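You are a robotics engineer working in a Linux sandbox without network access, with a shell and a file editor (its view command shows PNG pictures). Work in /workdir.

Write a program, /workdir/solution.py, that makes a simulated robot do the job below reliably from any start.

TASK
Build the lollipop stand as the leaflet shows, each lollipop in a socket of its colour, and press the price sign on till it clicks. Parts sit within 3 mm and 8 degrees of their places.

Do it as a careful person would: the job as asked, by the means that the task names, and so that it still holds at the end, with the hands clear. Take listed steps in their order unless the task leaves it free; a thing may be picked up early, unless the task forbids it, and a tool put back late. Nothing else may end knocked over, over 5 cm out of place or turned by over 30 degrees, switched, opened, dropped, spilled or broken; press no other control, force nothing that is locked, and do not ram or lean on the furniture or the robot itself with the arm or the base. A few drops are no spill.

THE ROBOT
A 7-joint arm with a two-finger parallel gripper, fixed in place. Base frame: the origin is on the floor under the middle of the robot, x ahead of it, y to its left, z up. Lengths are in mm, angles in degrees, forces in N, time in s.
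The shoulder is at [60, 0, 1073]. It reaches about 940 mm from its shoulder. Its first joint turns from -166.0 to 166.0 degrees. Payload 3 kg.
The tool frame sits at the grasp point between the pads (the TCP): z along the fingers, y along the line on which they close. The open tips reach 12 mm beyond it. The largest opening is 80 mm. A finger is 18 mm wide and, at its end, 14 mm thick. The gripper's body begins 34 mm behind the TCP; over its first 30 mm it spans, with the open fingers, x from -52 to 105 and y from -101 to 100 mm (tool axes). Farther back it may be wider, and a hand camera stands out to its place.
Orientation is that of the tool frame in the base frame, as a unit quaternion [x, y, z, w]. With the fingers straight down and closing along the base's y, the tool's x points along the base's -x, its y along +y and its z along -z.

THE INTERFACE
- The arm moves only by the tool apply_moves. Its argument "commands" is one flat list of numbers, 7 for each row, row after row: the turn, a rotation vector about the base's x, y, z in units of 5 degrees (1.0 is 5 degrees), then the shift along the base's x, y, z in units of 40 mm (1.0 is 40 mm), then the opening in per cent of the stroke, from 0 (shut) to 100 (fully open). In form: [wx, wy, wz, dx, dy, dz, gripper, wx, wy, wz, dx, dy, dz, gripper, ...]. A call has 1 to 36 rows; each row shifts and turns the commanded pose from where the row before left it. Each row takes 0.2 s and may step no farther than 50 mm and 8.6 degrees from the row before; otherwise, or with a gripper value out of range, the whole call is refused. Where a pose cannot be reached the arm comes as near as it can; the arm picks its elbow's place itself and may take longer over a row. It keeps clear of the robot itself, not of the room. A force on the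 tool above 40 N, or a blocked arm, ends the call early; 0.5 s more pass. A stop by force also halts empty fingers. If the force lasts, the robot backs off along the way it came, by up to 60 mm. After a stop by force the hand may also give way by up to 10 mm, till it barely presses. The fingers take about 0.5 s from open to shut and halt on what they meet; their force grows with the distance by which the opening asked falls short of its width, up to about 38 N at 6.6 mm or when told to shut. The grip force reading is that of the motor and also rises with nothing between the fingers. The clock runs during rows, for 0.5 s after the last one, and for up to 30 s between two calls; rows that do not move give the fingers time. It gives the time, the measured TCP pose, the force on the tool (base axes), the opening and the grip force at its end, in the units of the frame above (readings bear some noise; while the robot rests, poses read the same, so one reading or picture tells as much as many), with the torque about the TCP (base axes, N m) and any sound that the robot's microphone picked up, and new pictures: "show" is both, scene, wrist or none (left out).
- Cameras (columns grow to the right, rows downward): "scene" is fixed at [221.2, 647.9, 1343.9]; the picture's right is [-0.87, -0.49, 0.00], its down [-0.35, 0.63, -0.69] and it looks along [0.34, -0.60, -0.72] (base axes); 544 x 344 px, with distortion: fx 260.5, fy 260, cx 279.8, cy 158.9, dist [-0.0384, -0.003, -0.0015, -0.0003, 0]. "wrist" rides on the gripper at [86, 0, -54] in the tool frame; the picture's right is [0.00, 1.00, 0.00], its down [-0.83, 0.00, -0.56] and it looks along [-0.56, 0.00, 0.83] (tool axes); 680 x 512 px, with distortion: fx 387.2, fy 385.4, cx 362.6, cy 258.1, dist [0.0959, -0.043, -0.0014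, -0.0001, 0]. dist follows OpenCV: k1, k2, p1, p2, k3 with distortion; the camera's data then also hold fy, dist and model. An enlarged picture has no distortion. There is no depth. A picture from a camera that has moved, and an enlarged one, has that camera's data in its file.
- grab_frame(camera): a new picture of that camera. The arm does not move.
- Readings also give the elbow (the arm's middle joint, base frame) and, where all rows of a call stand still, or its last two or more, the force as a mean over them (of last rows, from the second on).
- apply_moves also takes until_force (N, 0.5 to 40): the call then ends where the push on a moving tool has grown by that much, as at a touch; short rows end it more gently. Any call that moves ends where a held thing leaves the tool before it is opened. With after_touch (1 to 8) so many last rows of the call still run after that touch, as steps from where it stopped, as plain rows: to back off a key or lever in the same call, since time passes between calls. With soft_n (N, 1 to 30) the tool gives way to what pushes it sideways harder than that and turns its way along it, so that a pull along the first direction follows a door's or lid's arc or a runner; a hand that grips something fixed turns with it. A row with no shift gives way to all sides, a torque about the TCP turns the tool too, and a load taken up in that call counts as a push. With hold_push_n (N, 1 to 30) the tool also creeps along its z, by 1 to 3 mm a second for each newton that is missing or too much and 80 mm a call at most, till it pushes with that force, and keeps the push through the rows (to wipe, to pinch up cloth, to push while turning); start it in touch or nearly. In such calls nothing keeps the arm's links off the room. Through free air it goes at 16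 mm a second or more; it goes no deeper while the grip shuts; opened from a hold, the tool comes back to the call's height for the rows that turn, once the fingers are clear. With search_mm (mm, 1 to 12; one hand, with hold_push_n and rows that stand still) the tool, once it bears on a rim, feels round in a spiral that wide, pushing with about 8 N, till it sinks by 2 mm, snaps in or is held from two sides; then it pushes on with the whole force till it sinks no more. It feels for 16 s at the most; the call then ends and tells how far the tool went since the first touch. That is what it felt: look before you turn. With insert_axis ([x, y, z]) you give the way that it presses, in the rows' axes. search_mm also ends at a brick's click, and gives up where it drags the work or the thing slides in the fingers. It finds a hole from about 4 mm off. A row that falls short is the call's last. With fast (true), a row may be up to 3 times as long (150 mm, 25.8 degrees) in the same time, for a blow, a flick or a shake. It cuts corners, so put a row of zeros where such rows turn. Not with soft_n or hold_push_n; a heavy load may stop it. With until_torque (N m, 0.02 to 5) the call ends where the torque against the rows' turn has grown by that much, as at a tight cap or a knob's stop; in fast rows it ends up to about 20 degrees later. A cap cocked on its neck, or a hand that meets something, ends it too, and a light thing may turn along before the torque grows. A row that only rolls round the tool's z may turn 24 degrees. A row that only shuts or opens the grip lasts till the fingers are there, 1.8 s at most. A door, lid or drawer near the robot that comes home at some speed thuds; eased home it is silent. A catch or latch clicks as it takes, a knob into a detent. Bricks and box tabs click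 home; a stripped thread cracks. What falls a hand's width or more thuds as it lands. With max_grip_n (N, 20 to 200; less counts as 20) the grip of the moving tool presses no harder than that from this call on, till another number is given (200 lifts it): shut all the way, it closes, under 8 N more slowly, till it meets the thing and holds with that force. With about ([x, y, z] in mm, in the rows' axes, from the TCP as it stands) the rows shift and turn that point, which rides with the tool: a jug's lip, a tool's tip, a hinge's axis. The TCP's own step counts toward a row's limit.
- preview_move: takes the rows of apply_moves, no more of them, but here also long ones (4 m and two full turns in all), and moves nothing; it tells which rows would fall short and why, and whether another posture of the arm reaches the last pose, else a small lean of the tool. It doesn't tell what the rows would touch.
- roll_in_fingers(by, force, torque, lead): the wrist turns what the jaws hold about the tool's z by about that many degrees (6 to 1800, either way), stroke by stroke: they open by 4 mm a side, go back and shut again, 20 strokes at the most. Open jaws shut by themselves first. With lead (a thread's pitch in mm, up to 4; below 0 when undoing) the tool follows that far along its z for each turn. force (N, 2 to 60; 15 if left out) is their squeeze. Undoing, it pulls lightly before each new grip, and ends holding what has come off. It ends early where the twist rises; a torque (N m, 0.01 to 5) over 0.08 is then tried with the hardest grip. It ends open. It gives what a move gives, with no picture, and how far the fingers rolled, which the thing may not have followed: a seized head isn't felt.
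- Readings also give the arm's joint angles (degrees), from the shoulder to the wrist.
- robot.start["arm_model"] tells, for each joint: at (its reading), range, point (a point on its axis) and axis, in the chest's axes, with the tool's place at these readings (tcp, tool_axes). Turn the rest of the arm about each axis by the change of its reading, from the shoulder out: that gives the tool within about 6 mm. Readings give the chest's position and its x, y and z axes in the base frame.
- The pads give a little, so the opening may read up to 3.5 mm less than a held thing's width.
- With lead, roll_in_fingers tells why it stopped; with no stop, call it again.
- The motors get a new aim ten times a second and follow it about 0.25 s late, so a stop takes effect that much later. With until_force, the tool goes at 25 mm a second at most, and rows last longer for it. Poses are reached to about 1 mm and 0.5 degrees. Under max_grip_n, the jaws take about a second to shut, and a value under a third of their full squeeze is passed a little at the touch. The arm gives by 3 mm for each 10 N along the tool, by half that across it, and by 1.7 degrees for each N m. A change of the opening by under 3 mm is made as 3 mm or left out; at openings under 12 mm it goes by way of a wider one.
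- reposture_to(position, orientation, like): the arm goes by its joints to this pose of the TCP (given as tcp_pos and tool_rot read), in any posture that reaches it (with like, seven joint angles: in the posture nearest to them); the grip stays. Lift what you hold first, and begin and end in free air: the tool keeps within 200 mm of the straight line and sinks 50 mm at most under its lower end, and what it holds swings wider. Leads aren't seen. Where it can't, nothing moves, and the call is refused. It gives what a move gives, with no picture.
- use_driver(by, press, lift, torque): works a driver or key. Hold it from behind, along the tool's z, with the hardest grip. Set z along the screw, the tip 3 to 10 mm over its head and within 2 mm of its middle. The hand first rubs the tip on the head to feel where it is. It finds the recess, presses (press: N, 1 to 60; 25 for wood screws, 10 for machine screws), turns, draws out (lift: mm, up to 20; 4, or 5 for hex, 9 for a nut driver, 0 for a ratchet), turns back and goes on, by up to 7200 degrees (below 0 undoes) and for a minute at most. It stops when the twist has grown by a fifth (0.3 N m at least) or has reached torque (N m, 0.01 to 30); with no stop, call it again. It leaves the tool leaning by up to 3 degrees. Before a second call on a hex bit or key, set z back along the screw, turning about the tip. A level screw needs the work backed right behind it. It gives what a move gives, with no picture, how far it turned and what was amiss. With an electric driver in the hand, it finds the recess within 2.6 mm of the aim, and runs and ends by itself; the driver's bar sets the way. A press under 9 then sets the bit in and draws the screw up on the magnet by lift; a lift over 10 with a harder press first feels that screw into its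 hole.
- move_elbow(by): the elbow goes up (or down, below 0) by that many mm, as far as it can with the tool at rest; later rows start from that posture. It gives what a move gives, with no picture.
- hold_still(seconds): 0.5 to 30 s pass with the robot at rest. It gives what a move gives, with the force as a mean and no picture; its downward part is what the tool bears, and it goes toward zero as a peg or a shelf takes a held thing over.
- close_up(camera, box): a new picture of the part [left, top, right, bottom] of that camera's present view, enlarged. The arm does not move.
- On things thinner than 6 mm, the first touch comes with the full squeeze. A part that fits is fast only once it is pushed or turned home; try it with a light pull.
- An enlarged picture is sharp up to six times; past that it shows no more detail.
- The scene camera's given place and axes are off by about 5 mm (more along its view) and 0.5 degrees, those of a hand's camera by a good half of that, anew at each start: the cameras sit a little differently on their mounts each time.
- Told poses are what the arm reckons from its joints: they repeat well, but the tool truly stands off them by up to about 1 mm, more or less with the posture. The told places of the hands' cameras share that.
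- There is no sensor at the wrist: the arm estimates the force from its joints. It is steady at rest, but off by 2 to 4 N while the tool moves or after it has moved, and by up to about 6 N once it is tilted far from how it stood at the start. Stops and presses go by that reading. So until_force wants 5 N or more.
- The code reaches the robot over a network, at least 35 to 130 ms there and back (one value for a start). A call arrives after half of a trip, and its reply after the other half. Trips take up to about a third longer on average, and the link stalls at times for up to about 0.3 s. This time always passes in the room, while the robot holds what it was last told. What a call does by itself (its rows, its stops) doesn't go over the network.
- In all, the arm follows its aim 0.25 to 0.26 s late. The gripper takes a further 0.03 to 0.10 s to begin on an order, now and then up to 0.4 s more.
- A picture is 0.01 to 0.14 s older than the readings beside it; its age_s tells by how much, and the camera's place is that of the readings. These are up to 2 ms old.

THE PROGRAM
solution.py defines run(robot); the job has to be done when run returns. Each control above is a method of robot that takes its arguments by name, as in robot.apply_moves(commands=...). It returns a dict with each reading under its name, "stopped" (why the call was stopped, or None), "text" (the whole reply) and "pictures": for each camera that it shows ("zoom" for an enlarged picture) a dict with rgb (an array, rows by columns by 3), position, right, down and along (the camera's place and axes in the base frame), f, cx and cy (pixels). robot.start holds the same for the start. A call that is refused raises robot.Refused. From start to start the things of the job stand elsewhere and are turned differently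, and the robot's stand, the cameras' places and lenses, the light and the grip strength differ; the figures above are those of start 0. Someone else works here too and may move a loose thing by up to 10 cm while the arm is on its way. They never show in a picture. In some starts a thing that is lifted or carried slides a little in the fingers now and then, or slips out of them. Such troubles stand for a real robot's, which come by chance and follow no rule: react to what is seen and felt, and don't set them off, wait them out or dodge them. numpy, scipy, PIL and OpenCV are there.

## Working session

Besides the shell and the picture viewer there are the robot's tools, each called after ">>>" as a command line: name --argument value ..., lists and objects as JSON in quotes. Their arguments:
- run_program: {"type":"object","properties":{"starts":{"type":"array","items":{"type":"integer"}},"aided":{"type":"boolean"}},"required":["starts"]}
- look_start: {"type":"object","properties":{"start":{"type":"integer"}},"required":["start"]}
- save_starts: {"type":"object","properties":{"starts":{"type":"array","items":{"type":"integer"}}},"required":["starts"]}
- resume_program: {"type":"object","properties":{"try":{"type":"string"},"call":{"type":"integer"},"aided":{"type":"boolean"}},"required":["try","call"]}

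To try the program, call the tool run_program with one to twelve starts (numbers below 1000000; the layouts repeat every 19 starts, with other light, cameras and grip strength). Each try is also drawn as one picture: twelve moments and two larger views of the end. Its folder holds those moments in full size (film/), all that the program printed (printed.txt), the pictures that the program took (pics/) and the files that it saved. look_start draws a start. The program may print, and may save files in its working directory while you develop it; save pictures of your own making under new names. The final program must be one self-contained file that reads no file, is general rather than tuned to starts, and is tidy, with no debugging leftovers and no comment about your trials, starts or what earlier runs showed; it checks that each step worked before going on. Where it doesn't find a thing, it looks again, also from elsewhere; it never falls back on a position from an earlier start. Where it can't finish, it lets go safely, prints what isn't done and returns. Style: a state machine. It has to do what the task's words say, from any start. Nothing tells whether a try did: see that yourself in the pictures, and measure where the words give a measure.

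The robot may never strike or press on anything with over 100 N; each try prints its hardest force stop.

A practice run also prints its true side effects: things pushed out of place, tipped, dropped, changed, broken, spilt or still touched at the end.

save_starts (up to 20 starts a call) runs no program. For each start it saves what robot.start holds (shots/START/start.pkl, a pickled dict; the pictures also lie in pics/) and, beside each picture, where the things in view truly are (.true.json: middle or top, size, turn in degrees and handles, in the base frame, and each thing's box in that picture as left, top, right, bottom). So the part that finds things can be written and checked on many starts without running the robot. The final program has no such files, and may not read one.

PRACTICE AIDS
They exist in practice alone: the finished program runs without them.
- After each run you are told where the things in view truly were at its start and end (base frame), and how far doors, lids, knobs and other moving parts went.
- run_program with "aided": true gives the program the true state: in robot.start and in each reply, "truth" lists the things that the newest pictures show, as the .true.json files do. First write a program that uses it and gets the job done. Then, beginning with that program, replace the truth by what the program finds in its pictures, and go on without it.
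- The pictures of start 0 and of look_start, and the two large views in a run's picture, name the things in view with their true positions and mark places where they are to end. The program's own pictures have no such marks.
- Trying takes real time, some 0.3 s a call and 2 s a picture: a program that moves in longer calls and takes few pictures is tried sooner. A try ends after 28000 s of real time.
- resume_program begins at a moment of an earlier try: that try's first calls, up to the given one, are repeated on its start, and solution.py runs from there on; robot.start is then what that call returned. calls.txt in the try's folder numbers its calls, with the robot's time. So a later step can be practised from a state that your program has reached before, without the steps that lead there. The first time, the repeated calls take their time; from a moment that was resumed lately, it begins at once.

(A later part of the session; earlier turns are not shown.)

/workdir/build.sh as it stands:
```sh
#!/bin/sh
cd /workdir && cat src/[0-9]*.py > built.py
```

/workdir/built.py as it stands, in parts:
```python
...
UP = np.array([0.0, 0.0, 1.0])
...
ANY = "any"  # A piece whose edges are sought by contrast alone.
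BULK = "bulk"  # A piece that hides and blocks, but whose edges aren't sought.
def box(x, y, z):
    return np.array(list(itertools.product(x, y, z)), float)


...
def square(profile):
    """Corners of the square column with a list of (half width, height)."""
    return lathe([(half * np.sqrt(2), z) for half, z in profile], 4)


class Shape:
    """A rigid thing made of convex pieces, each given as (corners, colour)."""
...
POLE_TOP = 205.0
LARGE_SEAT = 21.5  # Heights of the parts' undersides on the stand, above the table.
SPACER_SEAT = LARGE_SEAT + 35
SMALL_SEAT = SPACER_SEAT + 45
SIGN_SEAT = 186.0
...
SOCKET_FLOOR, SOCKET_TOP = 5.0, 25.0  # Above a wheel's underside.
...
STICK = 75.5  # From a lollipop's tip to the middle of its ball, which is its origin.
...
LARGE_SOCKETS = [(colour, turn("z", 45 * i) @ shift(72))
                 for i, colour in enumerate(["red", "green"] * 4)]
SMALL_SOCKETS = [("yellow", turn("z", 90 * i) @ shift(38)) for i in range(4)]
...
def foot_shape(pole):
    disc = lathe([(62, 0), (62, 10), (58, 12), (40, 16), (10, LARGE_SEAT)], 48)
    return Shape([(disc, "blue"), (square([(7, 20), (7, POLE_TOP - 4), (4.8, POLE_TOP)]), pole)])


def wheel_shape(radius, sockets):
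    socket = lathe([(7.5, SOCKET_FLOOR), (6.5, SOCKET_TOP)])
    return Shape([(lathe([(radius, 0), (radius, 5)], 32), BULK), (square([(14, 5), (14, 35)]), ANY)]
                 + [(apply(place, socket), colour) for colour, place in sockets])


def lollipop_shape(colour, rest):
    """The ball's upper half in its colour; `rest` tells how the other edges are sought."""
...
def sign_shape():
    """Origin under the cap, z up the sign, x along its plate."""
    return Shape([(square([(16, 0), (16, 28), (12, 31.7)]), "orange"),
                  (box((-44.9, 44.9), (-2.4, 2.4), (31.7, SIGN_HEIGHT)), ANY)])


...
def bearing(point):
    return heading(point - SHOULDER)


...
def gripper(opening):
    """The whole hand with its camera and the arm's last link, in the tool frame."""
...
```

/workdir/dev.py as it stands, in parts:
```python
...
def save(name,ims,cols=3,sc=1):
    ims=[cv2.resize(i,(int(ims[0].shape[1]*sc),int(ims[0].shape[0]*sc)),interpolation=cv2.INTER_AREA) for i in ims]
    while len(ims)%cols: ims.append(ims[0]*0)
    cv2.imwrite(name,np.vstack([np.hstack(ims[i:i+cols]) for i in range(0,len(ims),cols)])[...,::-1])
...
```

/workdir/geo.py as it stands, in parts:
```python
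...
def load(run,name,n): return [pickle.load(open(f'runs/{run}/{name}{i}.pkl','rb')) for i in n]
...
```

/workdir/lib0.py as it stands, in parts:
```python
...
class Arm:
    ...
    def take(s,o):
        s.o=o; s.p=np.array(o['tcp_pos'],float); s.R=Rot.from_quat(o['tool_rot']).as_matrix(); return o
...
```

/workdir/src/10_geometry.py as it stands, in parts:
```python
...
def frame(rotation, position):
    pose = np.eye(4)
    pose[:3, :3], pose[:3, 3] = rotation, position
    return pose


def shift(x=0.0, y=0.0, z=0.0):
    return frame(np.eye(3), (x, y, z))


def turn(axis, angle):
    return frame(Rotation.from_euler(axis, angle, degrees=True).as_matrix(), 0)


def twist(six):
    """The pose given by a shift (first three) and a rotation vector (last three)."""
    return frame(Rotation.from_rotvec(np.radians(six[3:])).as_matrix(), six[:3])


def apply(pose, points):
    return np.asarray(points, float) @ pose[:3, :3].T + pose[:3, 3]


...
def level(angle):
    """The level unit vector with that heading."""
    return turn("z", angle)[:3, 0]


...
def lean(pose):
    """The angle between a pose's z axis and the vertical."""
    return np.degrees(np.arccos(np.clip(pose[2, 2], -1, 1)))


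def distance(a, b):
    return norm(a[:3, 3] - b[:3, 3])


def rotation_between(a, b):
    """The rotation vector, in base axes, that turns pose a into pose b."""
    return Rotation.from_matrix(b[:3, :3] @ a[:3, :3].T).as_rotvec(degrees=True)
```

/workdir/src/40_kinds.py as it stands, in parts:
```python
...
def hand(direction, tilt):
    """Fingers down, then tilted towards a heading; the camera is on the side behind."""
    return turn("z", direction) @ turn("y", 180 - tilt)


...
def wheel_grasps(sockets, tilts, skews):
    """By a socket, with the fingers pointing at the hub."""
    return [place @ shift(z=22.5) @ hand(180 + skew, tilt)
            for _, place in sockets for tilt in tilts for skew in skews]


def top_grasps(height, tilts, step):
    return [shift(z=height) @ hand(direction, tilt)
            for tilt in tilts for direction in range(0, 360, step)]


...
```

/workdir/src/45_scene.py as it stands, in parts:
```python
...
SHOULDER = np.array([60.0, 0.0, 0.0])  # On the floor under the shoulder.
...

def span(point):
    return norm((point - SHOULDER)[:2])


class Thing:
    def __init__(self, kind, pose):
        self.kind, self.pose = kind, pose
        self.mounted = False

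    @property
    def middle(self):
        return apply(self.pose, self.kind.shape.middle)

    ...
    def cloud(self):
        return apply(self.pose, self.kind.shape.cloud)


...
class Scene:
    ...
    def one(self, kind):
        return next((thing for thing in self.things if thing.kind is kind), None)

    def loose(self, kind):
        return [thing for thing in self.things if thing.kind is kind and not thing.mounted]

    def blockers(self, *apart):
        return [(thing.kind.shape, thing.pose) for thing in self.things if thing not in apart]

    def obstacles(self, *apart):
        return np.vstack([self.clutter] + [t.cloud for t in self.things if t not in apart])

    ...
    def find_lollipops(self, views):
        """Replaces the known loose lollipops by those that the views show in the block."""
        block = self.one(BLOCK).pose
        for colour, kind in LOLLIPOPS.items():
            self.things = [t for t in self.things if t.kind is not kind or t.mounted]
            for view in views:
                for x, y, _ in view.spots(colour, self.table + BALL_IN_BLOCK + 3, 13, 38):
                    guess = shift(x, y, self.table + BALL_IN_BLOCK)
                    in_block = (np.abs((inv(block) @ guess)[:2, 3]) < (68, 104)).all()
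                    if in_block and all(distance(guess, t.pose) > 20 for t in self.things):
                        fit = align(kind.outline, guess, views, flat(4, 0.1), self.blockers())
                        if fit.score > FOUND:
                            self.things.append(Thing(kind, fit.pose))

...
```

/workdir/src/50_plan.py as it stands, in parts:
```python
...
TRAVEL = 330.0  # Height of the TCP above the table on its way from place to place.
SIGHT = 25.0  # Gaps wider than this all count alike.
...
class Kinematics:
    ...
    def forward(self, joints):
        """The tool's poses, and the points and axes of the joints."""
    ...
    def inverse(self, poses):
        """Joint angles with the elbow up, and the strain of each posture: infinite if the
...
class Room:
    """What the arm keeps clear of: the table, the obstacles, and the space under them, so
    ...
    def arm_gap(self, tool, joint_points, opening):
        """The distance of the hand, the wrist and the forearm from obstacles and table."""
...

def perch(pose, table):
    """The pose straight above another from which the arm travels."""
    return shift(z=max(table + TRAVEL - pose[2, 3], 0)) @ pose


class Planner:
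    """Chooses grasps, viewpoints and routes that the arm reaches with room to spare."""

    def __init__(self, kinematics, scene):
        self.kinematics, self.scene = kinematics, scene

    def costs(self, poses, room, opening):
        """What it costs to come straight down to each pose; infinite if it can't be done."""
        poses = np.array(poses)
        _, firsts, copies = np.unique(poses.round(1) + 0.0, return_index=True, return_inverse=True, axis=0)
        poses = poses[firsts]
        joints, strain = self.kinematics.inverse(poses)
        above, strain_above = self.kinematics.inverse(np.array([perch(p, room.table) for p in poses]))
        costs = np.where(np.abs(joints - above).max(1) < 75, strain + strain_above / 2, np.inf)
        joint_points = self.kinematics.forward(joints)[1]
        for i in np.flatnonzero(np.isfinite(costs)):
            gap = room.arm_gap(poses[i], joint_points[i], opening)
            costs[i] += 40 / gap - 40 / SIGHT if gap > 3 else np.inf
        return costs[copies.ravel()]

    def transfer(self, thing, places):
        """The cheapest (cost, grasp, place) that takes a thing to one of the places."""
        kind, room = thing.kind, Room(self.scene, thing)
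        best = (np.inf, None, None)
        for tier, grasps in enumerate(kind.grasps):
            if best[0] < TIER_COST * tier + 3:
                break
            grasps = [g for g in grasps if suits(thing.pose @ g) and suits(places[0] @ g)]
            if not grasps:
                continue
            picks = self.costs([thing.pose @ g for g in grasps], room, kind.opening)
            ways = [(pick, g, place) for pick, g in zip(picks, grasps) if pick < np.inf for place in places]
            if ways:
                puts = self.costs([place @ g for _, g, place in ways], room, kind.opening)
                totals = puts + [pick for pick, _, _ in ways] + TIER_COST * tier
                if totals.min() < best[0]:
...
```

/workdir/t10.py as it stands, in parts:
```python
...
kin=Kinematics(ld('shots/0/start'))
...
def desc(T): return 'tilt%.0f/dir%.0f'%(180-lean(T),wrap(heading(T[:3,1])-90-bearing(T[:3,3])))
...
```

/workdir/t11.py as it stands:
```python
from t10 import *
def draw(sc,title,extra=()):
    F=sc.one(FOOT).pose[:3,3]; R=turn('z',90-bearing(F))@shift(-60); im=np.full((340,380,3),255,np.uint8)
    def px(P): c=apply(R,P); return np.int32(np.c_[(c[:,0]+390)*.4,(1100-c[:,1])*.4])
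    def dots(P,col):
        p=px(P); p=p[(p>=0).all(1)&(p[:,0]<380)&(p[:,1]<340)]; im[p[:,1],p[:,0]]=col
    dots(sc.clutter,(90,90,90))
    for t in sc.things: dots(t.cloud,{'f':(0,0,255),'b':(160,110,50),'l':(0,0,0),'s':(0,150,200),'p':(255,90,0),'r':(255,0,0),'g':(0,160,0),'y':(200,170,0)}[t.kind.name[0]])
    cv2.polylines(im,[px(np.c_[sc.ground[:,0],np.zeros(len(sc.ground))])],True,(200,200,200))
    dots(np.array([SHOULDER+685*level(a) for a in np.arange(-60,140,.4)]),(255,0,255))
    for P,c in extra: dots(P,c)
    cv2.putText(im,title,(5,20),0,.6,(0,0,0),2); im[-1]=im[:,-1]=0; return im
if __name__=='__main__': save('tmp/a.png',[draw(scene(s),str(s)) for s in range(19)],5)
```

```bash
cd /workdir && python - <<'E'
p='src/40_kinds.py'; s=open(p).read()
a=s.index('def top_grasps')
s=s[:a]+'''def top_grasps(height, tilts, step, back=0):
    return [shift(z=height) @ hand(direction, tilt) @ shift(z=-back)
            for tilt in tilts for direction in range(0, 360, step)]


def sign_grasps(tilts, out, rolls=(0,)):
    """By the sides of the cap, from either face; unrolled, the camera is away from the plate."""
    return [turn("z", face) @ shift(0, out, 18) @ hand(-90, tilt) @ turn("z", roll)
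            for face in (0, 180) for tilt in tilts for roll in rolls]


# shape: all its edges; outline: those that can be told from afar; width and opening: of the
# fingers on it and beside it; grasps and lifts: tool poses in its frame, to mount it and to move
# it about on the table, in tiers of falling preference; turns: the moves that leave it the same.
Kind = namedtuple("Kind", "name shape outline guesses width opening grasps lifts turns",
                  defaults=(None,) * 5)
QUARTERS = [turn("z", angle) for angle in range(0, 360, 90)]


def wheel_kind(name, radius, sockets, tilts):
    shape = wheel_shape(radius, sockets)
    grasps = [wheel_grasps(sockets, tilts, (0,)), wheel_grasps(sockets, tilts, (-25, 25))]
    return Kind(name, shape, shape, partial(wheel_guesses, sockets), 14, 34, grasps, grasps, QUARTERS)


def lollipop_kind(colour):
    grasps = [top_grasps(0, tilts, 15) for tilts in ((0,), (12,), (-12, 24))]
    grasps.append(top_grasps(0, (36, 46, 56), 15, back=8))
    lifts = [top_grasps(0, (-82, -62, 62, 82), 15, back=4)]
    return Kind(colour + " lollipop", lollipop_shape(colour, ANY), lollipop_shape(colour, BULK),
                partial(lying_lollipop_guesses, colour), 25, 36, grasps, lifts,
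                [turn("z", angle) for angle in range(0, 360, 15)])


def spacer_kind():
    shape = Shape([(square([(14, 0), (14, 45)]), "blue")])
    tiers = [(46, (0,)), (44, (-15, 15)), (42, (-30, 30)), (40, (-42, 42)), (38, (-55, 55))]
    grasps = [top_grasps(height, tilts, 90) for height, tilts in tiers]
    lifts = grasps + [top_grasps(22, (-90, -70, 70, 90), 90, back=6)]
    return Kind("spacer", shape, shape, spacer_guesses, 28, 46, grasps, lifts, QUARTERS)


def sign_kind():
    shape = sign_shape()
    grasps = [sign_grasps((72,), 5), sign_grasps((62,), 4) + sign_grasps((80,), 9)]
    lifts = [sign_grasps(tilts, 6, (0, 180)) for tilts in ((103,), (88, 118), (73, 133))]
    return Kind("price sign", shape, shape, sign_guesses, 32, 50, grasps, lifts, QUARTERS)


def block_kind():
    shape = Shape([(box((-72, 72), (-108, 108), (0, 24)), "wood")])
    return Kind("block", shape, shape, block_guesses)


FOOT = Kind("foot", foot_shape(ANY), foot_shape(BULK), foot_guesses, 14, 36,
            lifts=[top_grasps(POLE_TOP - 18, (tilt,), 90) for tilt in (0, 12, 24)])
BLOCK = block_kind()
LARGE_WHEEL = wheel_kind("large wheel", 82, LARGE_SOCKETS, (12, 22, 30))
SMALL_WHEEL = wheel_kind("small wheel", 48, SMALL_SOCKETS, (33,))
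SPACER = spacer_kind()
SIGN = sign_kind()
LOLLIPOPS = {colour: lollipop_kind(colour) for colour in ("red", "green", "yellow")}


class Slot:
    """A part's place on its host. The part goes in by `depth`; `slide` is the most of that
    which it is left to go by itself because the hand can't follow."""

    def __init__(self, kind, host, seat, depth, slide=0):
        self.kind, self.host, self.seat, self.depth, self.slide = kind, host, seat, depth, slide


def on_pole(kind, height, slide=0):
    return [Slot(kind, FOOT, shift(z=height), POLE_TOP - height, slide)]


def in_sockets(wheel, sockets):
    return [Slot(LOLLIPOPS[colour], wheel, place @ shift(z=SOCKET_FLOOR + STICK),
                 SOCKET_TOP - SOCKET_FLOOR) for colour, place in sockets]


LEAFLET = [
    on_pole(LARGE_WHEEL, LARGE_SEAT),
    in_sockets(LARGE_WHEEL, LARGE_SOCKETS),
    on_pole(SPACER, SPACER_SEAT, slide=90),
    on_pole(SMALL_WHEEL, SMALL_SEAT),
    in_sockets(SMALL_WHEEL, SMALL_SOCKETS),
    on_pole(SIGN, SIGN_SEAT, slide=12),
]
'''
open(p,'w').write(s)

p='src/45_scene.py'; s=open(p).read()
s=s.replace('''        self.mounted = False
''','''        self.slot = None  # The slot of the stand that it fills.
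        self.moves = 0  # How often it was moved about on the table.
''')
s=s.replace("thing.kind is kind and not thing.mounted","thing.kind is kind and not thing.slot")
s=s.replace("t.kind is not kind or t.mounted","t.kind is not kind or t.slot")
s=s.replace('''    def blockers(self''','''    def stand(self):
        return [thing for thing in self.things if thing.kind is FOOT or thing.slot]

    def seat(self, slot):
        return self.one(slot.host).pose @ slot.seat

    def open_slots(self):
        """The unfilled slots of the leaflet's first unfinished step."""
        filled = [thing.slot for thing in self.things]
        steps = ([slot for slot in step if slot not in filled] for step in LEAFLET)
        return next(filter(None, steps), [])

    def foresee(self, kind):
        """A copy of the scene as it will be when it is a kind's turn."""
        future = copy.copy(self)
        future.things = [copy.copy(thing) for thing in self.things]
        while (slot := future.open_slots()[0]).kind is not kind:
            if not future.loose(slot.kind):
                future.things.append(Thing(slot.kind, None))
            thing = future.loose(slot.kind)[0]
            thing.slot, thing.pose = slot, future.seat(slot)
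        return future

    def move(self, thing, pose):
        """Gives a thing a new pose; what it bears goes along."""
        motion = pose @ inv(thing.pose)
        riders = [t for t in self.things if t.slot and t.slot.host is thing.kind]
        if thing.kind is BLOCK:
            riders = [t for kind in LOLLIPOPS.values() for t in self.loose(kind) if lean(t.pose) < 20]
        for rider in riders:
            self.move(rider, motion @ rider.pose)
        thing.pose = pose

    def blockers(self''')
open(p,'w').write(s)

p='src/50_plan.py'; s=open(p).read()
a=s.index('def perch')
s=s[:a]+'''def perch(pose, table):
    """The pose straight above another from which the arm travels."""
    return shift(z=max(table + TRAVEL - pose[2, 3], 0)) @ pose


def suits(tool):
    """Whether the fingers close on a level line and don't point upwards."""
    return abs(tool[2, 1]) < 0.14 and tool[2, 2] < -0.12


def between(start, end, count):
    """Evenly spaced poses on the straight way from one pose to another."""
    spin = rotation_between(start, end)
    return [frame(twist(np.r_[0, 0, 0, share * spin])[:3, :3] @ start[:3, :3],
                  (start + share * (end - start))[:3, 3]) for share in np.linspace(0, 1, count)]


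# A thing's way to a place, which is a slot of the stand or, with no slot, on the table.
Move = namedtuple("Move", "cost thing grasp place slot", defaults=(None,) * 4)
NO_MOVE = Move(np.inf)


def cheapest(moves):
    return min(moves, key=lambda move: move.cost, default=NO_MOVE)


class Planner:
    """Chooses moves, viewpoints and routes that the arm reaches with room to spare."""

    def __init__(self, kinematics, scene):
        self.kinematics, self.scene = kinematics, scene

    def costs(self, poses, room, opening):
        """What it costs to come straight down to each pose; infinite if it can't be done."""
        poses = np.array(poses)
        _, firsts, copies = np.unique(poses.round(1) + 0.0, True, True, axis=0)
        poses = poses[firsts]
        joints, strain = self.kinematics.inverse(poses)
        above, strain_above = self.kinematics.inverse(np.array([perch(p, room.table) for p in poses]))
        costs = np.where(np.abs(joints - above).max(1) < 75, strain + strain_above / 2, np.inf)
        joint_points = self.kinematics.forward(joints)[1]
        for i in np.flatnonzero(np.isfinite(costs)):
            gap = room.arm_gap(poses[i], joint_points[i], opening)
            costs[i] += 40 / gap - 40 / SIGHT if gap > 3 else np.inf
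        return costs[copies.ravel()]

    def transfer(self, thing, tiers, places, extras=0):
        """The cheapest way to take a thing to one of the places, which may cost extra."""
        room, opening = Room(self.scene, thing), thing.kind.opening
        extras = np.broadcast_to(extras, len(places))
        best = NO_MOVE
        for rank, tier in enumerate(tiers):
            grasps = [grasp for grasp in tier if suits(thing.pose @ grasp)]
            if grasps and best.cost > 2 * rank + 3 + extras.min():
                picks = self.costs([thing.pose @ grasp for grasp in grasps], room, opening)
                moves = [Move(2 * rank + pick + extra, thing, grasp, place)
                         for pick, grasp in zip(picks, grasps) if pick < np.inf
                         for place, extra in zip(places, extras) if suits(place @ grasp)]
                if moves:
                    puts = self.costs([move.place @ move.grasp for move in moves], room, opening)
                    rated = [move._replace(cost=move.cost + put) for move, put in zip(moves, puts)]
                    best = cheapest([best] + rated)
        return best

    def mounting(self, slot):
        """The cheapest way to fill a slot; of like parts, the nearest that is easy to take."""
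        places = [shift(z=slot.slide) @ self.scene.seat(slot) @ spin for spin in slot.kind.turns]
        best = NO_MOVE
        for thing in sorted(self.scene.loose(slot.kind), key=lambda t: (lean(t.pose) > 20, span(t.middle))):
            if best.cost > 4:
                best = cheapest([best, self.transfer(thing, slot.kind.grasps, places)])
        return best._replace(slot=slot)

    def free_spots(self, things, inset):
        """Points of a grid on the known table, with their distance from the other things."""
        grid = np.mgrid[-900:950:12, -900:900:12].reshape(2, -1).T.astype(float)
        grid = grid[[cv2.pointPolygonTest(self.scene.ground, tuple(p), True) > inset for p in grid]]
        others = cKDTree(self.scene.obstacles(*things)[:, :2])
        return np.column_stack([grid, np.full(len(grid), self.scene.table)]), others

    def parking(self, thing):
        """A move to a spot on the table from which a thing is easy to mount in its turn."""
        if thing.moves >= 3:
            return NO_MOVE
        kind, future = thing.kind, self.scene.foresee(thing.kind)
        twin = future.things[self.scene.things.index(thing)]
        spots, others = self.free_spots([thing], 15)
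        room, later = Room(self.scene, thing), Room(future, twin)
        merit = (np.minimum(others.query(spots[:, :2])[0] - kind.shape.radius, 25) * 2
                 + np.minimum(later.tree.query(spots + 60 * UP)[0], 130) - np.abs(span(spots) - 580) / 4)
        chosen = []
        for spot in spots[np.argsort(-merit)]:
            if len(chosen) < 12 and all(norm(spot - other) > 35 for other in chosen):
                chosen.append(spot)
        resting = shift(*-thing.middle[:2], -thing.cloud[:, 2].min()) @ thing.pose
        places = [shift(*spot) @ turn("z", yaw) @ resting for spot in chosen for yaw in range(0, 360, 30)]
        places = [p for p in places if min(room.gap(kind.shape, p), later.gap(kind.shape, p)) > 10]
        grasps = next(filter(None, ([g for g in tier if suits(resting @ g)] for tier in kind.grasps)), [])
        if not places or not grasps:
            return NO_MOVE
        picks = self.costs([p @ g for p in places for g in grasps], later, kind.opening)
        picks = picks.reshape(len(places), -1).min(1)
        good = [i for i in np.argsort(picks)[:30] if picks[i] < 7]
        return self.transfer(thing, kind.lifts, [places[i] for i in good], picks[good]) if good else NO_MOVE

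    def shifting(self, places):
        """A move of the stand, just above the table, to the first place that can be reached."""
        foot, room = self.scene.one(FOOT), Room(self.scene, self.scene.one(FOOT))
        for place, grasps in itertools.product(places if foot.moves < 4 else [], FOOT.lifts):
            way = between(foot.pose, place, 5)
            costs = self.costs([pose @ grasp for grasp in grasps for pose in way], room, FOOT.opening)
            costs = costs.reshape(len(grasps), -1).max(1)
            if costs.min() < 7:
                return Move(costs.min(), foot, grasps[costs.argmin()], place)
        return NO_MOVE

    def better_site(self):
        """A move of the bare foot to where the wheel has room and its sockets are in reach."""
        foot = self.scene.one(FOOT)
        here = foot.pose[:3, 3]
        spots, others = self.free_spots([foot], 55)
        spots = np.vstack([here, spots[norm(spots - here, axis=1) < 130]])
        room = others.query(np.linspace(here, spots, 8)[..., :2])[0]
        flaws = (np.maximum(span(spots) - 675, 0) + 8 * np.maximum(94 - room[-1], 0)
                 + np.maximum(120 - room[-1], 0) / 2 + norm(spots - here, axis=1) / 8)
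        flaws[room.min(0) < min(room[0, 0] - 2, 75)] = np.inf
        if foot.moves or flaws.min() > flaws[0] - 14:
            return NO_MOVE
        return self.shifting([shift(*spots[flaws.argmin()] - here) @ foot.pose])

    def better_turn(self, slots):
        """A turn of the stand that brings the farthest of the slots nearer."""
        def farthest(angle):
            return max(span((foot.pose @ turn("z", angle) @ slot.seat)[:3, 3]) for slot in slots)

        foot = self.scene.one(FOOT)
        angles = sorted(range(-150, 151, 30), key=lambda angle: farthest(angle) + abs(angle) / 3)
        return self.shifting([foot.pose @ turn("z", angle) for angle in angles
                              if slots[0].host is LARGE_WHEEL and farthest(angle) < farthest(0) - 20])

    def preparations(self):
        """Moves that make room while the pole is bare, lest the filled wheel be in the way."""
        scene = self.scene
        if len(scene.stand()) == 1:
            yield self.better_site()
        if len(scene.stand()) <= 2:
            for kind in (SPACER, SMALL_WHEEL, SIGN):
                future = scene.foresee(kind)
                if Planner(self.kinematics, future).mounting(future.open_slots()[0]).cost > EASY[kind.name]:
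                    yield self.parking(scene.one(kind))

    def options(self):
        """The moves that lead on, best first. Far sockets are filled before near ones."""
        yield from self.preparations()
        slots = sorted(self.scene.open_slots(), key=lambda slot: -span(self.scene.seat(slot)[:3, 3]))
        awkward = []
        for slot in slots:
            move = self.mounting(slot)
            if move.cost < EASY.get(slot.kind.name, 8):
                yield move
            awkward.append(move)
        for thing in {thing for slot in slots for thing in self.scene.loose(slot.kind)}:
            if slots[0].host is FOOT or lean(thing.pose) > 20:
                yield self.parking(thing)
        yield self.better_turn(slots)
        yield from awkward

    def next_move(self):
        return next((move for move in self.options() if move.cost < np.inf), None)


EASY = {"spacer": 11, "small wheel": 14, "large wheel": 14, "price sign": 16}
'''
open(p,'w').write(s)
p='src/45_scene.py'; s=open(p).read()
s=s.replace('''def span(point):
    return norm((point - SHOULDER)[:2])''','''def span(points):
    return norm((points - SHOULDER)[..., :2], axis=-1)''')
open(p,'w').write(s)
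E
./build.sh; cat > t13.py <<'E'
from t11 import *
def sim(sc,verbose=True):
    pl=Planner(kin,sc); line=''; t0=time.time(); parked=[]
    while sc.open_slots():
        m=pl.next_move()
        if m is None: line+=' STUCK:'+sc.open_slots()[0].kind.name; break
        t=m.thing; line+=f' {t.kind.name[:2]}{m.cost:.0f}'+(f'({180-lean(m.place@m.grasp):.0f})' if lean(m.place@m.grasp)<177 else '')
        if m.slot: t.slot=m.slot; t.pose=shift(z=-m.slot.slide)@m.place
        else:
            line+=f'[->{span(m.place[:3,3]):.0f} d{distance(m.place,t.pose):.0f} r{norm(rotation_between(t.pose,m.place)):.0f}]'; t.moves+=1; sc.move(t,m.place); parked.append((t.cloud,(255,0,255)))
    return line+' %.0fs'%(time.time()-t0),parked
if __name__=='__main__':
  for s in map(int,sys.argv[1:]):
    sc=scene(s); sp=span(sc.one(FOOT).pose[:3,3]); line,parked=sim(sc); print(s,round(sp),line,flush=True)
    np.save(f'tmp/map{s}.npy',draw(scene(s),str(s),parked))
E
(python t13.py 0 1 2 3 4 5 6 7 8 9 > tmp/o1 & python t13.py 10 11 12 13 14 15 16 17 18 > tmp/o2; wait); cat tmp/o1 tmp/o2; python -c "
from dev import *
save('tmp/a.png',[np.load(f'tmp/map{s}.npy') for s in range(19)],5)"
```

```text
0 723  fo0[->676 d56 r0] pr4[->544 d91 r150] la2(12) re3 gr3 gr3 re2 re4 gr1 gr4 re3 sp8(15) sm6(33) ye2 ye2 ye3 ye2 pr6(72) 5s
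1 721  fo0[->673 d48 r0] pr2[->581 d175 r30] la2(12) re4 gr3 gr3 re2 re3 gr2 gr3 re3 sp4 sm6(33) ye2 ye2 ye4 ye2 pr5(72) 5s
2 661  sp0[->542 d227 r60] la2(12) gr2 re3 re3 gr2 gr2 re3 re4 gr4 sp1 sm6(33) ye2 ye2 ye2 ye3 pr7(72) 4s
3 648  sp4[->527 d189 r90] pr3[->572 d236 r120] la3(12) gr2 re3 re3 gr3 gr2 re4 re2 gr4 sp1 sm10(33) ye2 ye3 ye4 ye2 pr7(72) 4s
4 513  la3(12) re2 gr2 gr2 re2 re4 gr1 gr3 re7(12) sp6(30) sm6(33) ye2 ye2 ye2 ye3 pr7(72) 3s
5 736  fo0[->678 d63 r0] pr3[->568 d34 r30] la3(12) re4 gr3 gr3 re2 re4 gr1 gr3 re3 sp1 sm8(33) ye2 ye2 ye4 ye2 pr6(72) 4s
6 706  fo0[->714 d8 r0] sp8(30)[->598 d326 r180] pr4[->664 d206 r0] la5(22) gr3 re3 re4 gr3 gr2 re3 fo1[->714 d0 r90] gr4 re5 sp1 sm9(32) ye3 ye3 ye3 ye5 pr7(71) 25s
7 777  fo1(12)[->673 d112 r0] la3(12) gr3 re4 re4 gr3 gr2 re4 re3 gr4 sp2 sm6(33) ye2 ye2 ye2 ye5 pr10(80) 3s
8 684  fo0[->650 d34 r0] pr4[->578 d245 r30] la2(22) gr2 re3 re3 gr2 gr3 re3 re3 gr3 sp3 sm7(33) ye2 ye2 ye3 ye2 pr5(72) 3s
9 570  fo0[->608 d46 r0] la3(12) gr2 re3 re4 gr3 gr2 re4 re2 gr3 sp2 sm10(33) ye2 ye2 ye3 ye2 pr13(80) 3s
10 690  fo0[->671 d40 r0] la4(30) re4 gr3 gr3 re3 re3 gr3 gr3 re3 sp5(14) sm6(33) ye2 ye2 ye4 ye2 pr12(80) 4s
11 608  la2(12) re2 gr2 gr3 re2 re3 gr2 gr3 re3 sp2 sm6(33) ye2 ye2 ye2 ye2 pr5(72) 2s
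12 686  la2(12) gr4 re4 re3 gr3 gr2 re4 re2 gr5 sp4 sm6(33) ye2 ye3 ye2 ye2 pr7(72) 2s
13 781  fo0(12)[->738 d43 r0] pr4[->567 d123 r60] la9(22) gr6(12) re5 re4 gr2 gr4 re3 STUCK:red lollipop 24s
14 521  la3(12) re3 gr2 gr3 re3 re3 gr2 gr3 re3 sp3 sm7(33) ye2 ye2 ye2 ye2 pr6(72) 4s
15 737  fo0[->677 d60 r0] pr3[->462 d120 r150] la3(12) re3 gr3 gr3 re2 re4 gr2 gr3 re6(12) sp1 sm6(33) ye2 ye2 ye4 ye3 pr6(72) 3s
16 636  pr2[->593 d366 r30] la3(22) gr2 re4 re4 gr3 gr3 re3 re3 gr5 STUCK:spacer 4s
17 610  la4(12) gr2 re3 re3 gr3 gr3 re3 re3 gr4 sp9(15) sm7(33) ye3 ye2 ye3 ye2 pr9(80) 3s
18 711  sp11(30)[->640 d349 r120] la3(22) re4 gr3 gr2 re4 re3 gr3 fo1[->711 d0 r90] re4 gr6(11) sp1 sm7(32) ye3 ye3 ye3 ye3 pr10(79) 19s
```

View /workdir/tmp/a.png

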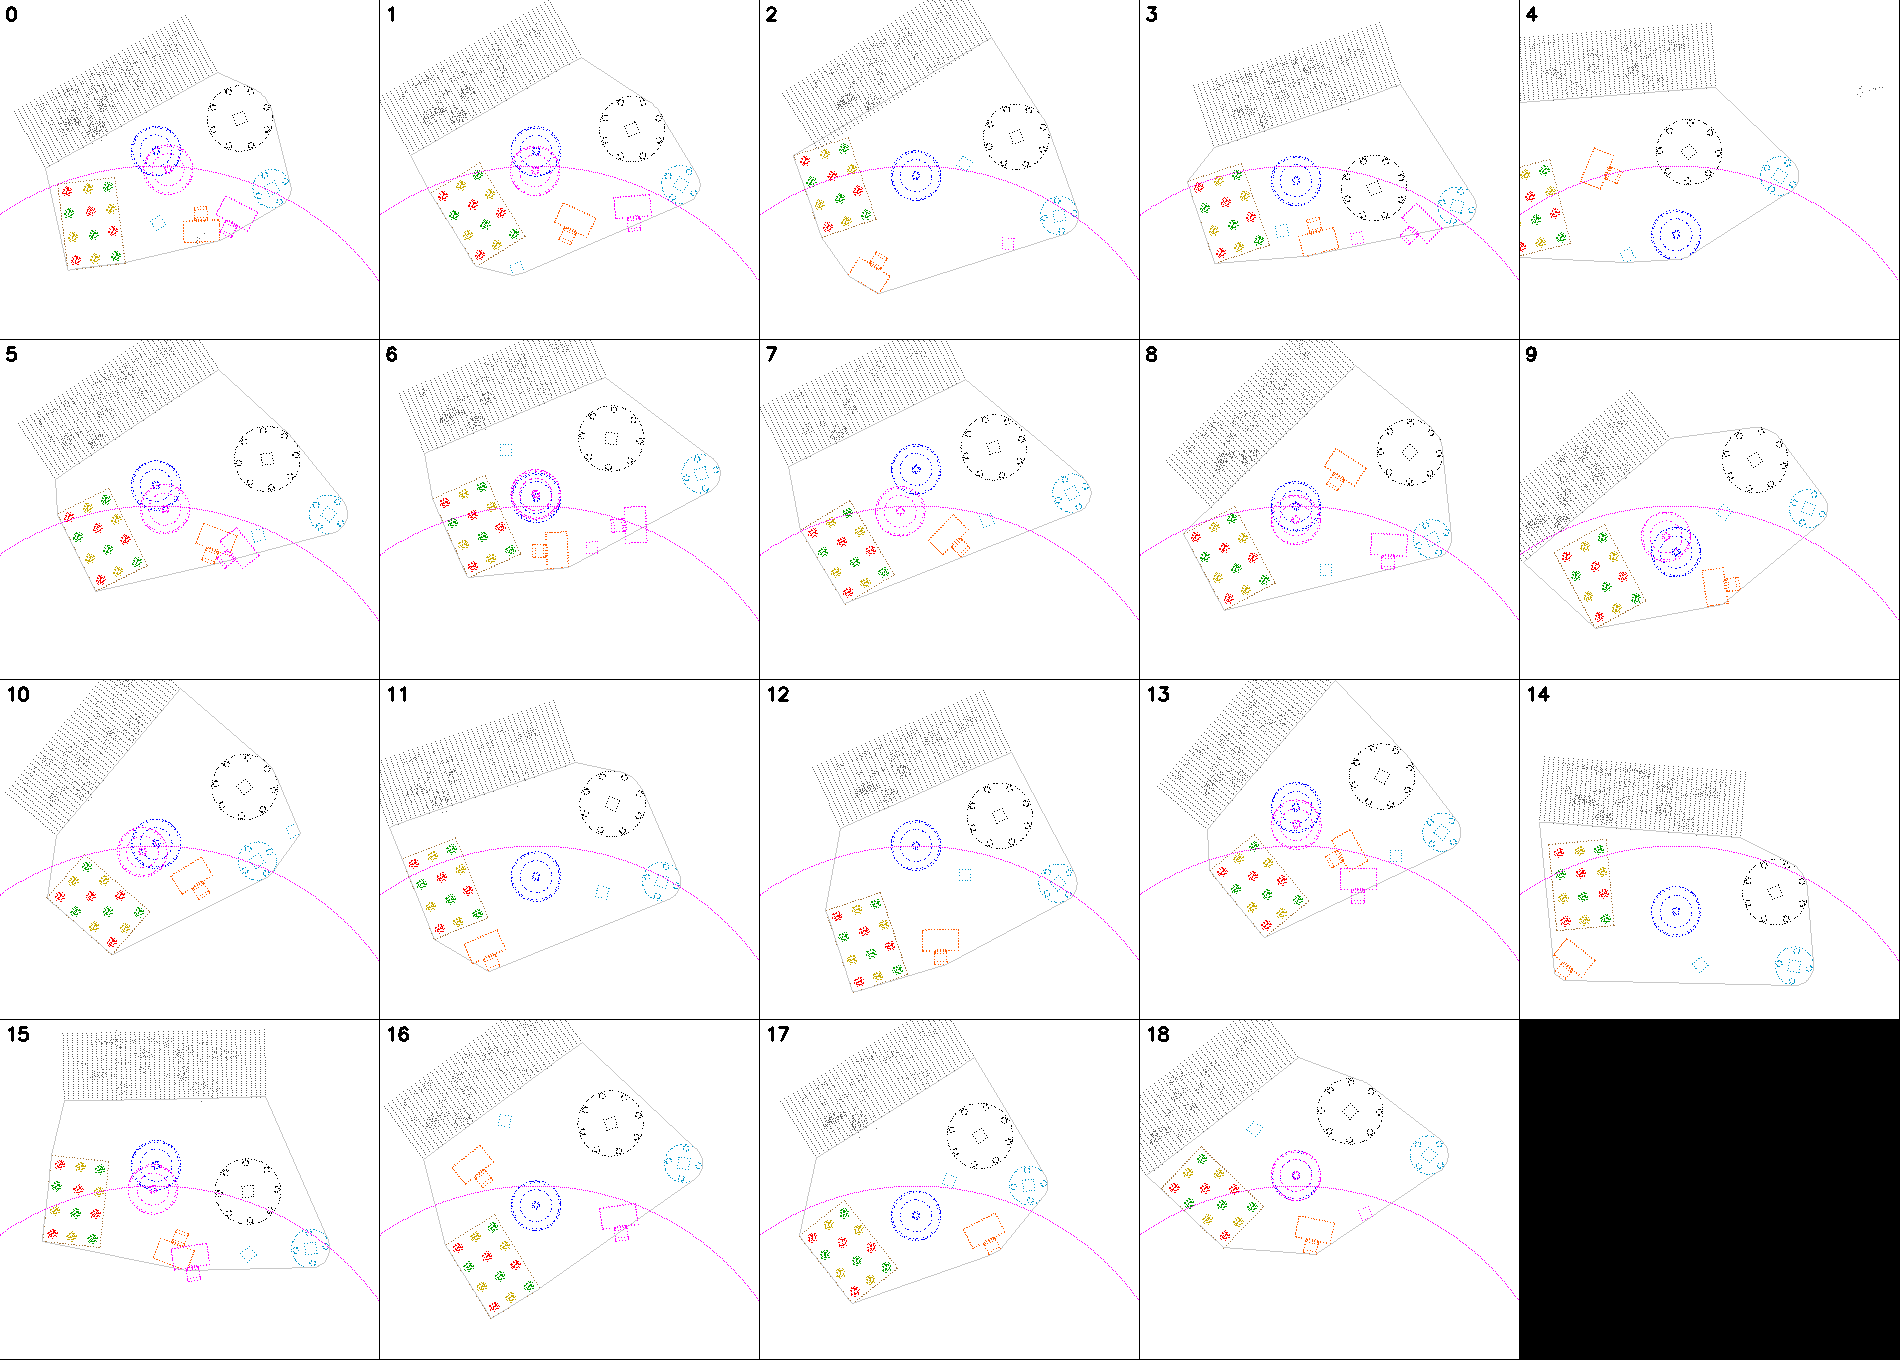

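```bash
cd /workdir && cat > t12.py <<'E'
from t10 import *
def why(sc,t,T):
    room=Room(sc,t); q,st=kin.inverse(np.array([T,perch(T,sc.table)])); P=kin.forward(q)[1][0]; balls=np.linspace(P[3],P[4],8)
    return '%s st %.1f/%.1f hand %.1f balls %.1f tab %.1f q %s'%(desc(T),*st,room.gap(gripper(t.kind.opening),T),room.tree.query(balls)[0].min()-68,apply(T,gripper(t.kind.opening).cloud)[:,2].min()-sc.table,q[0,3:].round())
for s in (16,18,6):
    sc=scene(s); t=sc.one(SPACER); print(s)
    for g in sum(SPACER.grasps,[]):
        T=t.pose@g
        if suits(T) and T[:2,2]@level(bearing(T[:3,3]))[:2]>0.05: print('  ',why(sc,t,T))
E
python t12.py
```

```text
16
   tilt15/dir165 st inf/inf hand 6.8 balls -1.9 tab 30.2 q [  24.   -5.   55. -163.]
   tilt15/dir-105 st inf/inf hand 8.3 balls -11.9 tab 30.2 q [42. 17. 57. 94.]
   tilt15/dir-15 st inf/inf hand 6.8 balls -1.9 tab 30.2 q [24. -5. 55. 17.]
   tilt15/dir75 st inf/inf hand 8.3 balls -12.0 tab 30.2 q [ 42.  17.  57. -86.]
   tilt30/dir165 st 2.0/1.7 hand 11.6 balls -18.0 tab 27.2 q [  58.  -19.   23. -150.]
   tilt30/dir-105 st inf/inf hand 12.8 balls -32.5 tab 27.2 q [31. 32. 64. 86.]
   tilt30/dir-15 st 1.7/1.3 hand 11.6 balls -18.0 tab 27.2 q [ 58. -19.  23.  30.]
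   tilt30/dir75 st inf/inf hand 12.8 balls -32.5 tab 27.2 q [ 31.  32.  64. -94.]
   tilt42/dir165 st 2.5/0.8 hand 14.3 balls -40.3 tab 25.2 q [  61.  -50.   10. -121.]
   tilt42/dir-105 st inf/inf hand 14.7 balls -32.4 tab 25.2 q [14. 43. 71. 84.]
   tilt42/dir-15 st 2.5/0.5 hand -1.6 balls -40.3 tab 12.3 q [ 61. -50.  10.  59.]
   tilt42/dir75 st inf/inf hand 14.7 balls -32.4 tab 12.3 q [ 14.  43.  71. -96.]
   tilt55/dir165 st 3.6/1.5 hand 11.3 balls -57.3 tab 22.4 q [  54. -101.    9.  -73.]
   tilt55/dir-105 st inf/inf hand 14.8 balls -24.7 tab 22.5 q [19. 57. 72. 76.]
   tilt55/dir-15 st 4.0/1.5 hand -5.1 balls -57.3 tab -12.7 q [  54. -101.    9.  107.]
   tilt55/dir75 st inf/inf hand 14.8 balls -24.7 tab -12.7 q [  19.   57.   72. -104.]
18
   tilt15/dir136 st inf/inf hand 8.5 balls 40.2 tab 30.0 q [  34.  -13.   57. -127.]
   tilt15/dir-134 st inf/inf hand 25.0 balls -5.6 tab 30.0 q [ 33.  13.  57. 111.]
   tilt15/dir-44 st inf/inf hand 8.5 balls 40.2 tab 30.0 q [ 34. -13.  57.  53.]
   tilt15/dir46 st inf/inf hand 15.8 balls -5.7 tab 30.0 q [ 32.  13.  58. -54.]
   tilt30/dir136 st 2.2/2.2 hand 8.5 balls 44.2 tab 27.0 q [  55.  -36.   39. -108.]
   tilt30/dir-134 st 2.6/inf hand 7.6 balls -13.4 tab 27.0 q [ 55.  36.  39. 107.]
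   tilt30/dir-44 st 2.3/2.2 hand 3.0 balls 44.3 tab 27.0 q [ 56. -36.  39.  72.]
   tilt30/dir46 st 2.1/2.0 hand 7.6 balls -13.5 tab 27.0 q [ 55.  36.  39. -73.]
   tilt42/dir136 st 1.9/1.2 hand 10.1 balls 40.7 tab 25.0 q [ 60. -59.  35. -88.]
   tilt42/dir-134 st 2.3/1.5 hand -24.3 balls -13.6 tab 24.9 q [59. 58. 36. 87.]
   tilt42/dir-44 st 2.2/1.3 hand -1.5 balls 40.7 tab 12.1 q [ 60. -59.  35.  92.]
   tilt42/dir46 st 2.0/1.1 hand -24.3 balls -13.6 tab 12.1 q [ 59.  58.  36. -93.]
   tilt55/dir136 st 1.9/0.9 hand -9.4 balls 27.7 tab 22.2 q [ 61. -82.  38. -68.]
   tilt55/dir-134 st 2.3/1.2 hand -24.3 balls -22.7 tab 22.3 q [60. 81. 39. 68.]
   tilt55/dir-44 st inf/1.2 hand -9.4 balls 27.7 tab -12.9 q [ 61. -82.  38. 111.]
   tilt55/dir46 st 2.2/0.9 hand -24.3 balls -22.8 tab -12.9 q [  60.   81.   39. -112.]
6
   tilt15/dir176 st 2.4/3.4 hand 25.0 balls -4.2 tab 30.4 q [  54.   -2.   41. -175.]
   tilt15/dir-4 st 1.8/2.8 hand 14.5 balls -4.2 tab 30.4 q [54. -2. 41.  5.]
   tilt30/dir176 st 1.1/0.8 hand 18.2 balls 5.3 tab 27.4 q [  70.   -7.   15. -170.]
   tilt30/dir-4 st 0.6/0.2 hand 0.6 balls 5.4 tab 27.4 q [70. -7. 15. 10.]
   tilt42/dir176 st 2.3/0.9 hand -1.0 balls -9.3 tab 25.4 q [  71.  -43.   -0. -137.]
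   tilt42/dir-4 st 2.2/0.4 hand -12.9 balls -9.3 tab 12.5 q [ 71. -43.  -0.  43.]
   tilt55/dir-94 st inf/inf hand 7.5 balls -4.0 tab 22.6 q [16. 54. 82. 71.]
   tilt55/dir176 st 3.7/2.2 hand -17.3 balls -53.7 tab 22.6 q [  74.   16.  -21. -191.]
   tilt55/dir-4 st 3.0/2.0 hand -17.8 balls -53.6 tab -12.5 q [ 74.  16. -21. -11.]
   tilt55/dir86 st inf/inf hand 7.5 balls -4.0 tab -12.5 q [  16.   54.   82. -109.]
```

```bash
cd /workdir && ls runs/014_start16/film; python - <<'E'
import cv2,glob,numpy as np
f=sorted(glob.glob('/workdir/runs/014_start16/film/*.png')); ims=[cv2.imread(x) for x in f]; print([i.shape for i in ims])
s=[i for i in ims if i.shape==ims[0].shape][:12]
cv2.imwrite('/workdir/tmp/a.png',np.vstack([np.hstack([s[i] for i in r]) for r in((0,3),(6,9))]))
E
```

```text
00_0s.png
01_5s.png
02_5s.png
03_11s.png
04_11s.png
05_17s.png
06_17s.png
07_25s.png
08_25s.png
09_30s.png
10_30s.png
11_33s.png
[(400, 640, 3), (400, 640, 3), (400, 640, 3), (400, 640, 3), (400, 640, 3), (400, 640, 3), (400, 640, 3), (400, 640, 3), (400, 640, 3), (400, 640, 3), (400, 640, 3), (400, 640, 3)]
```

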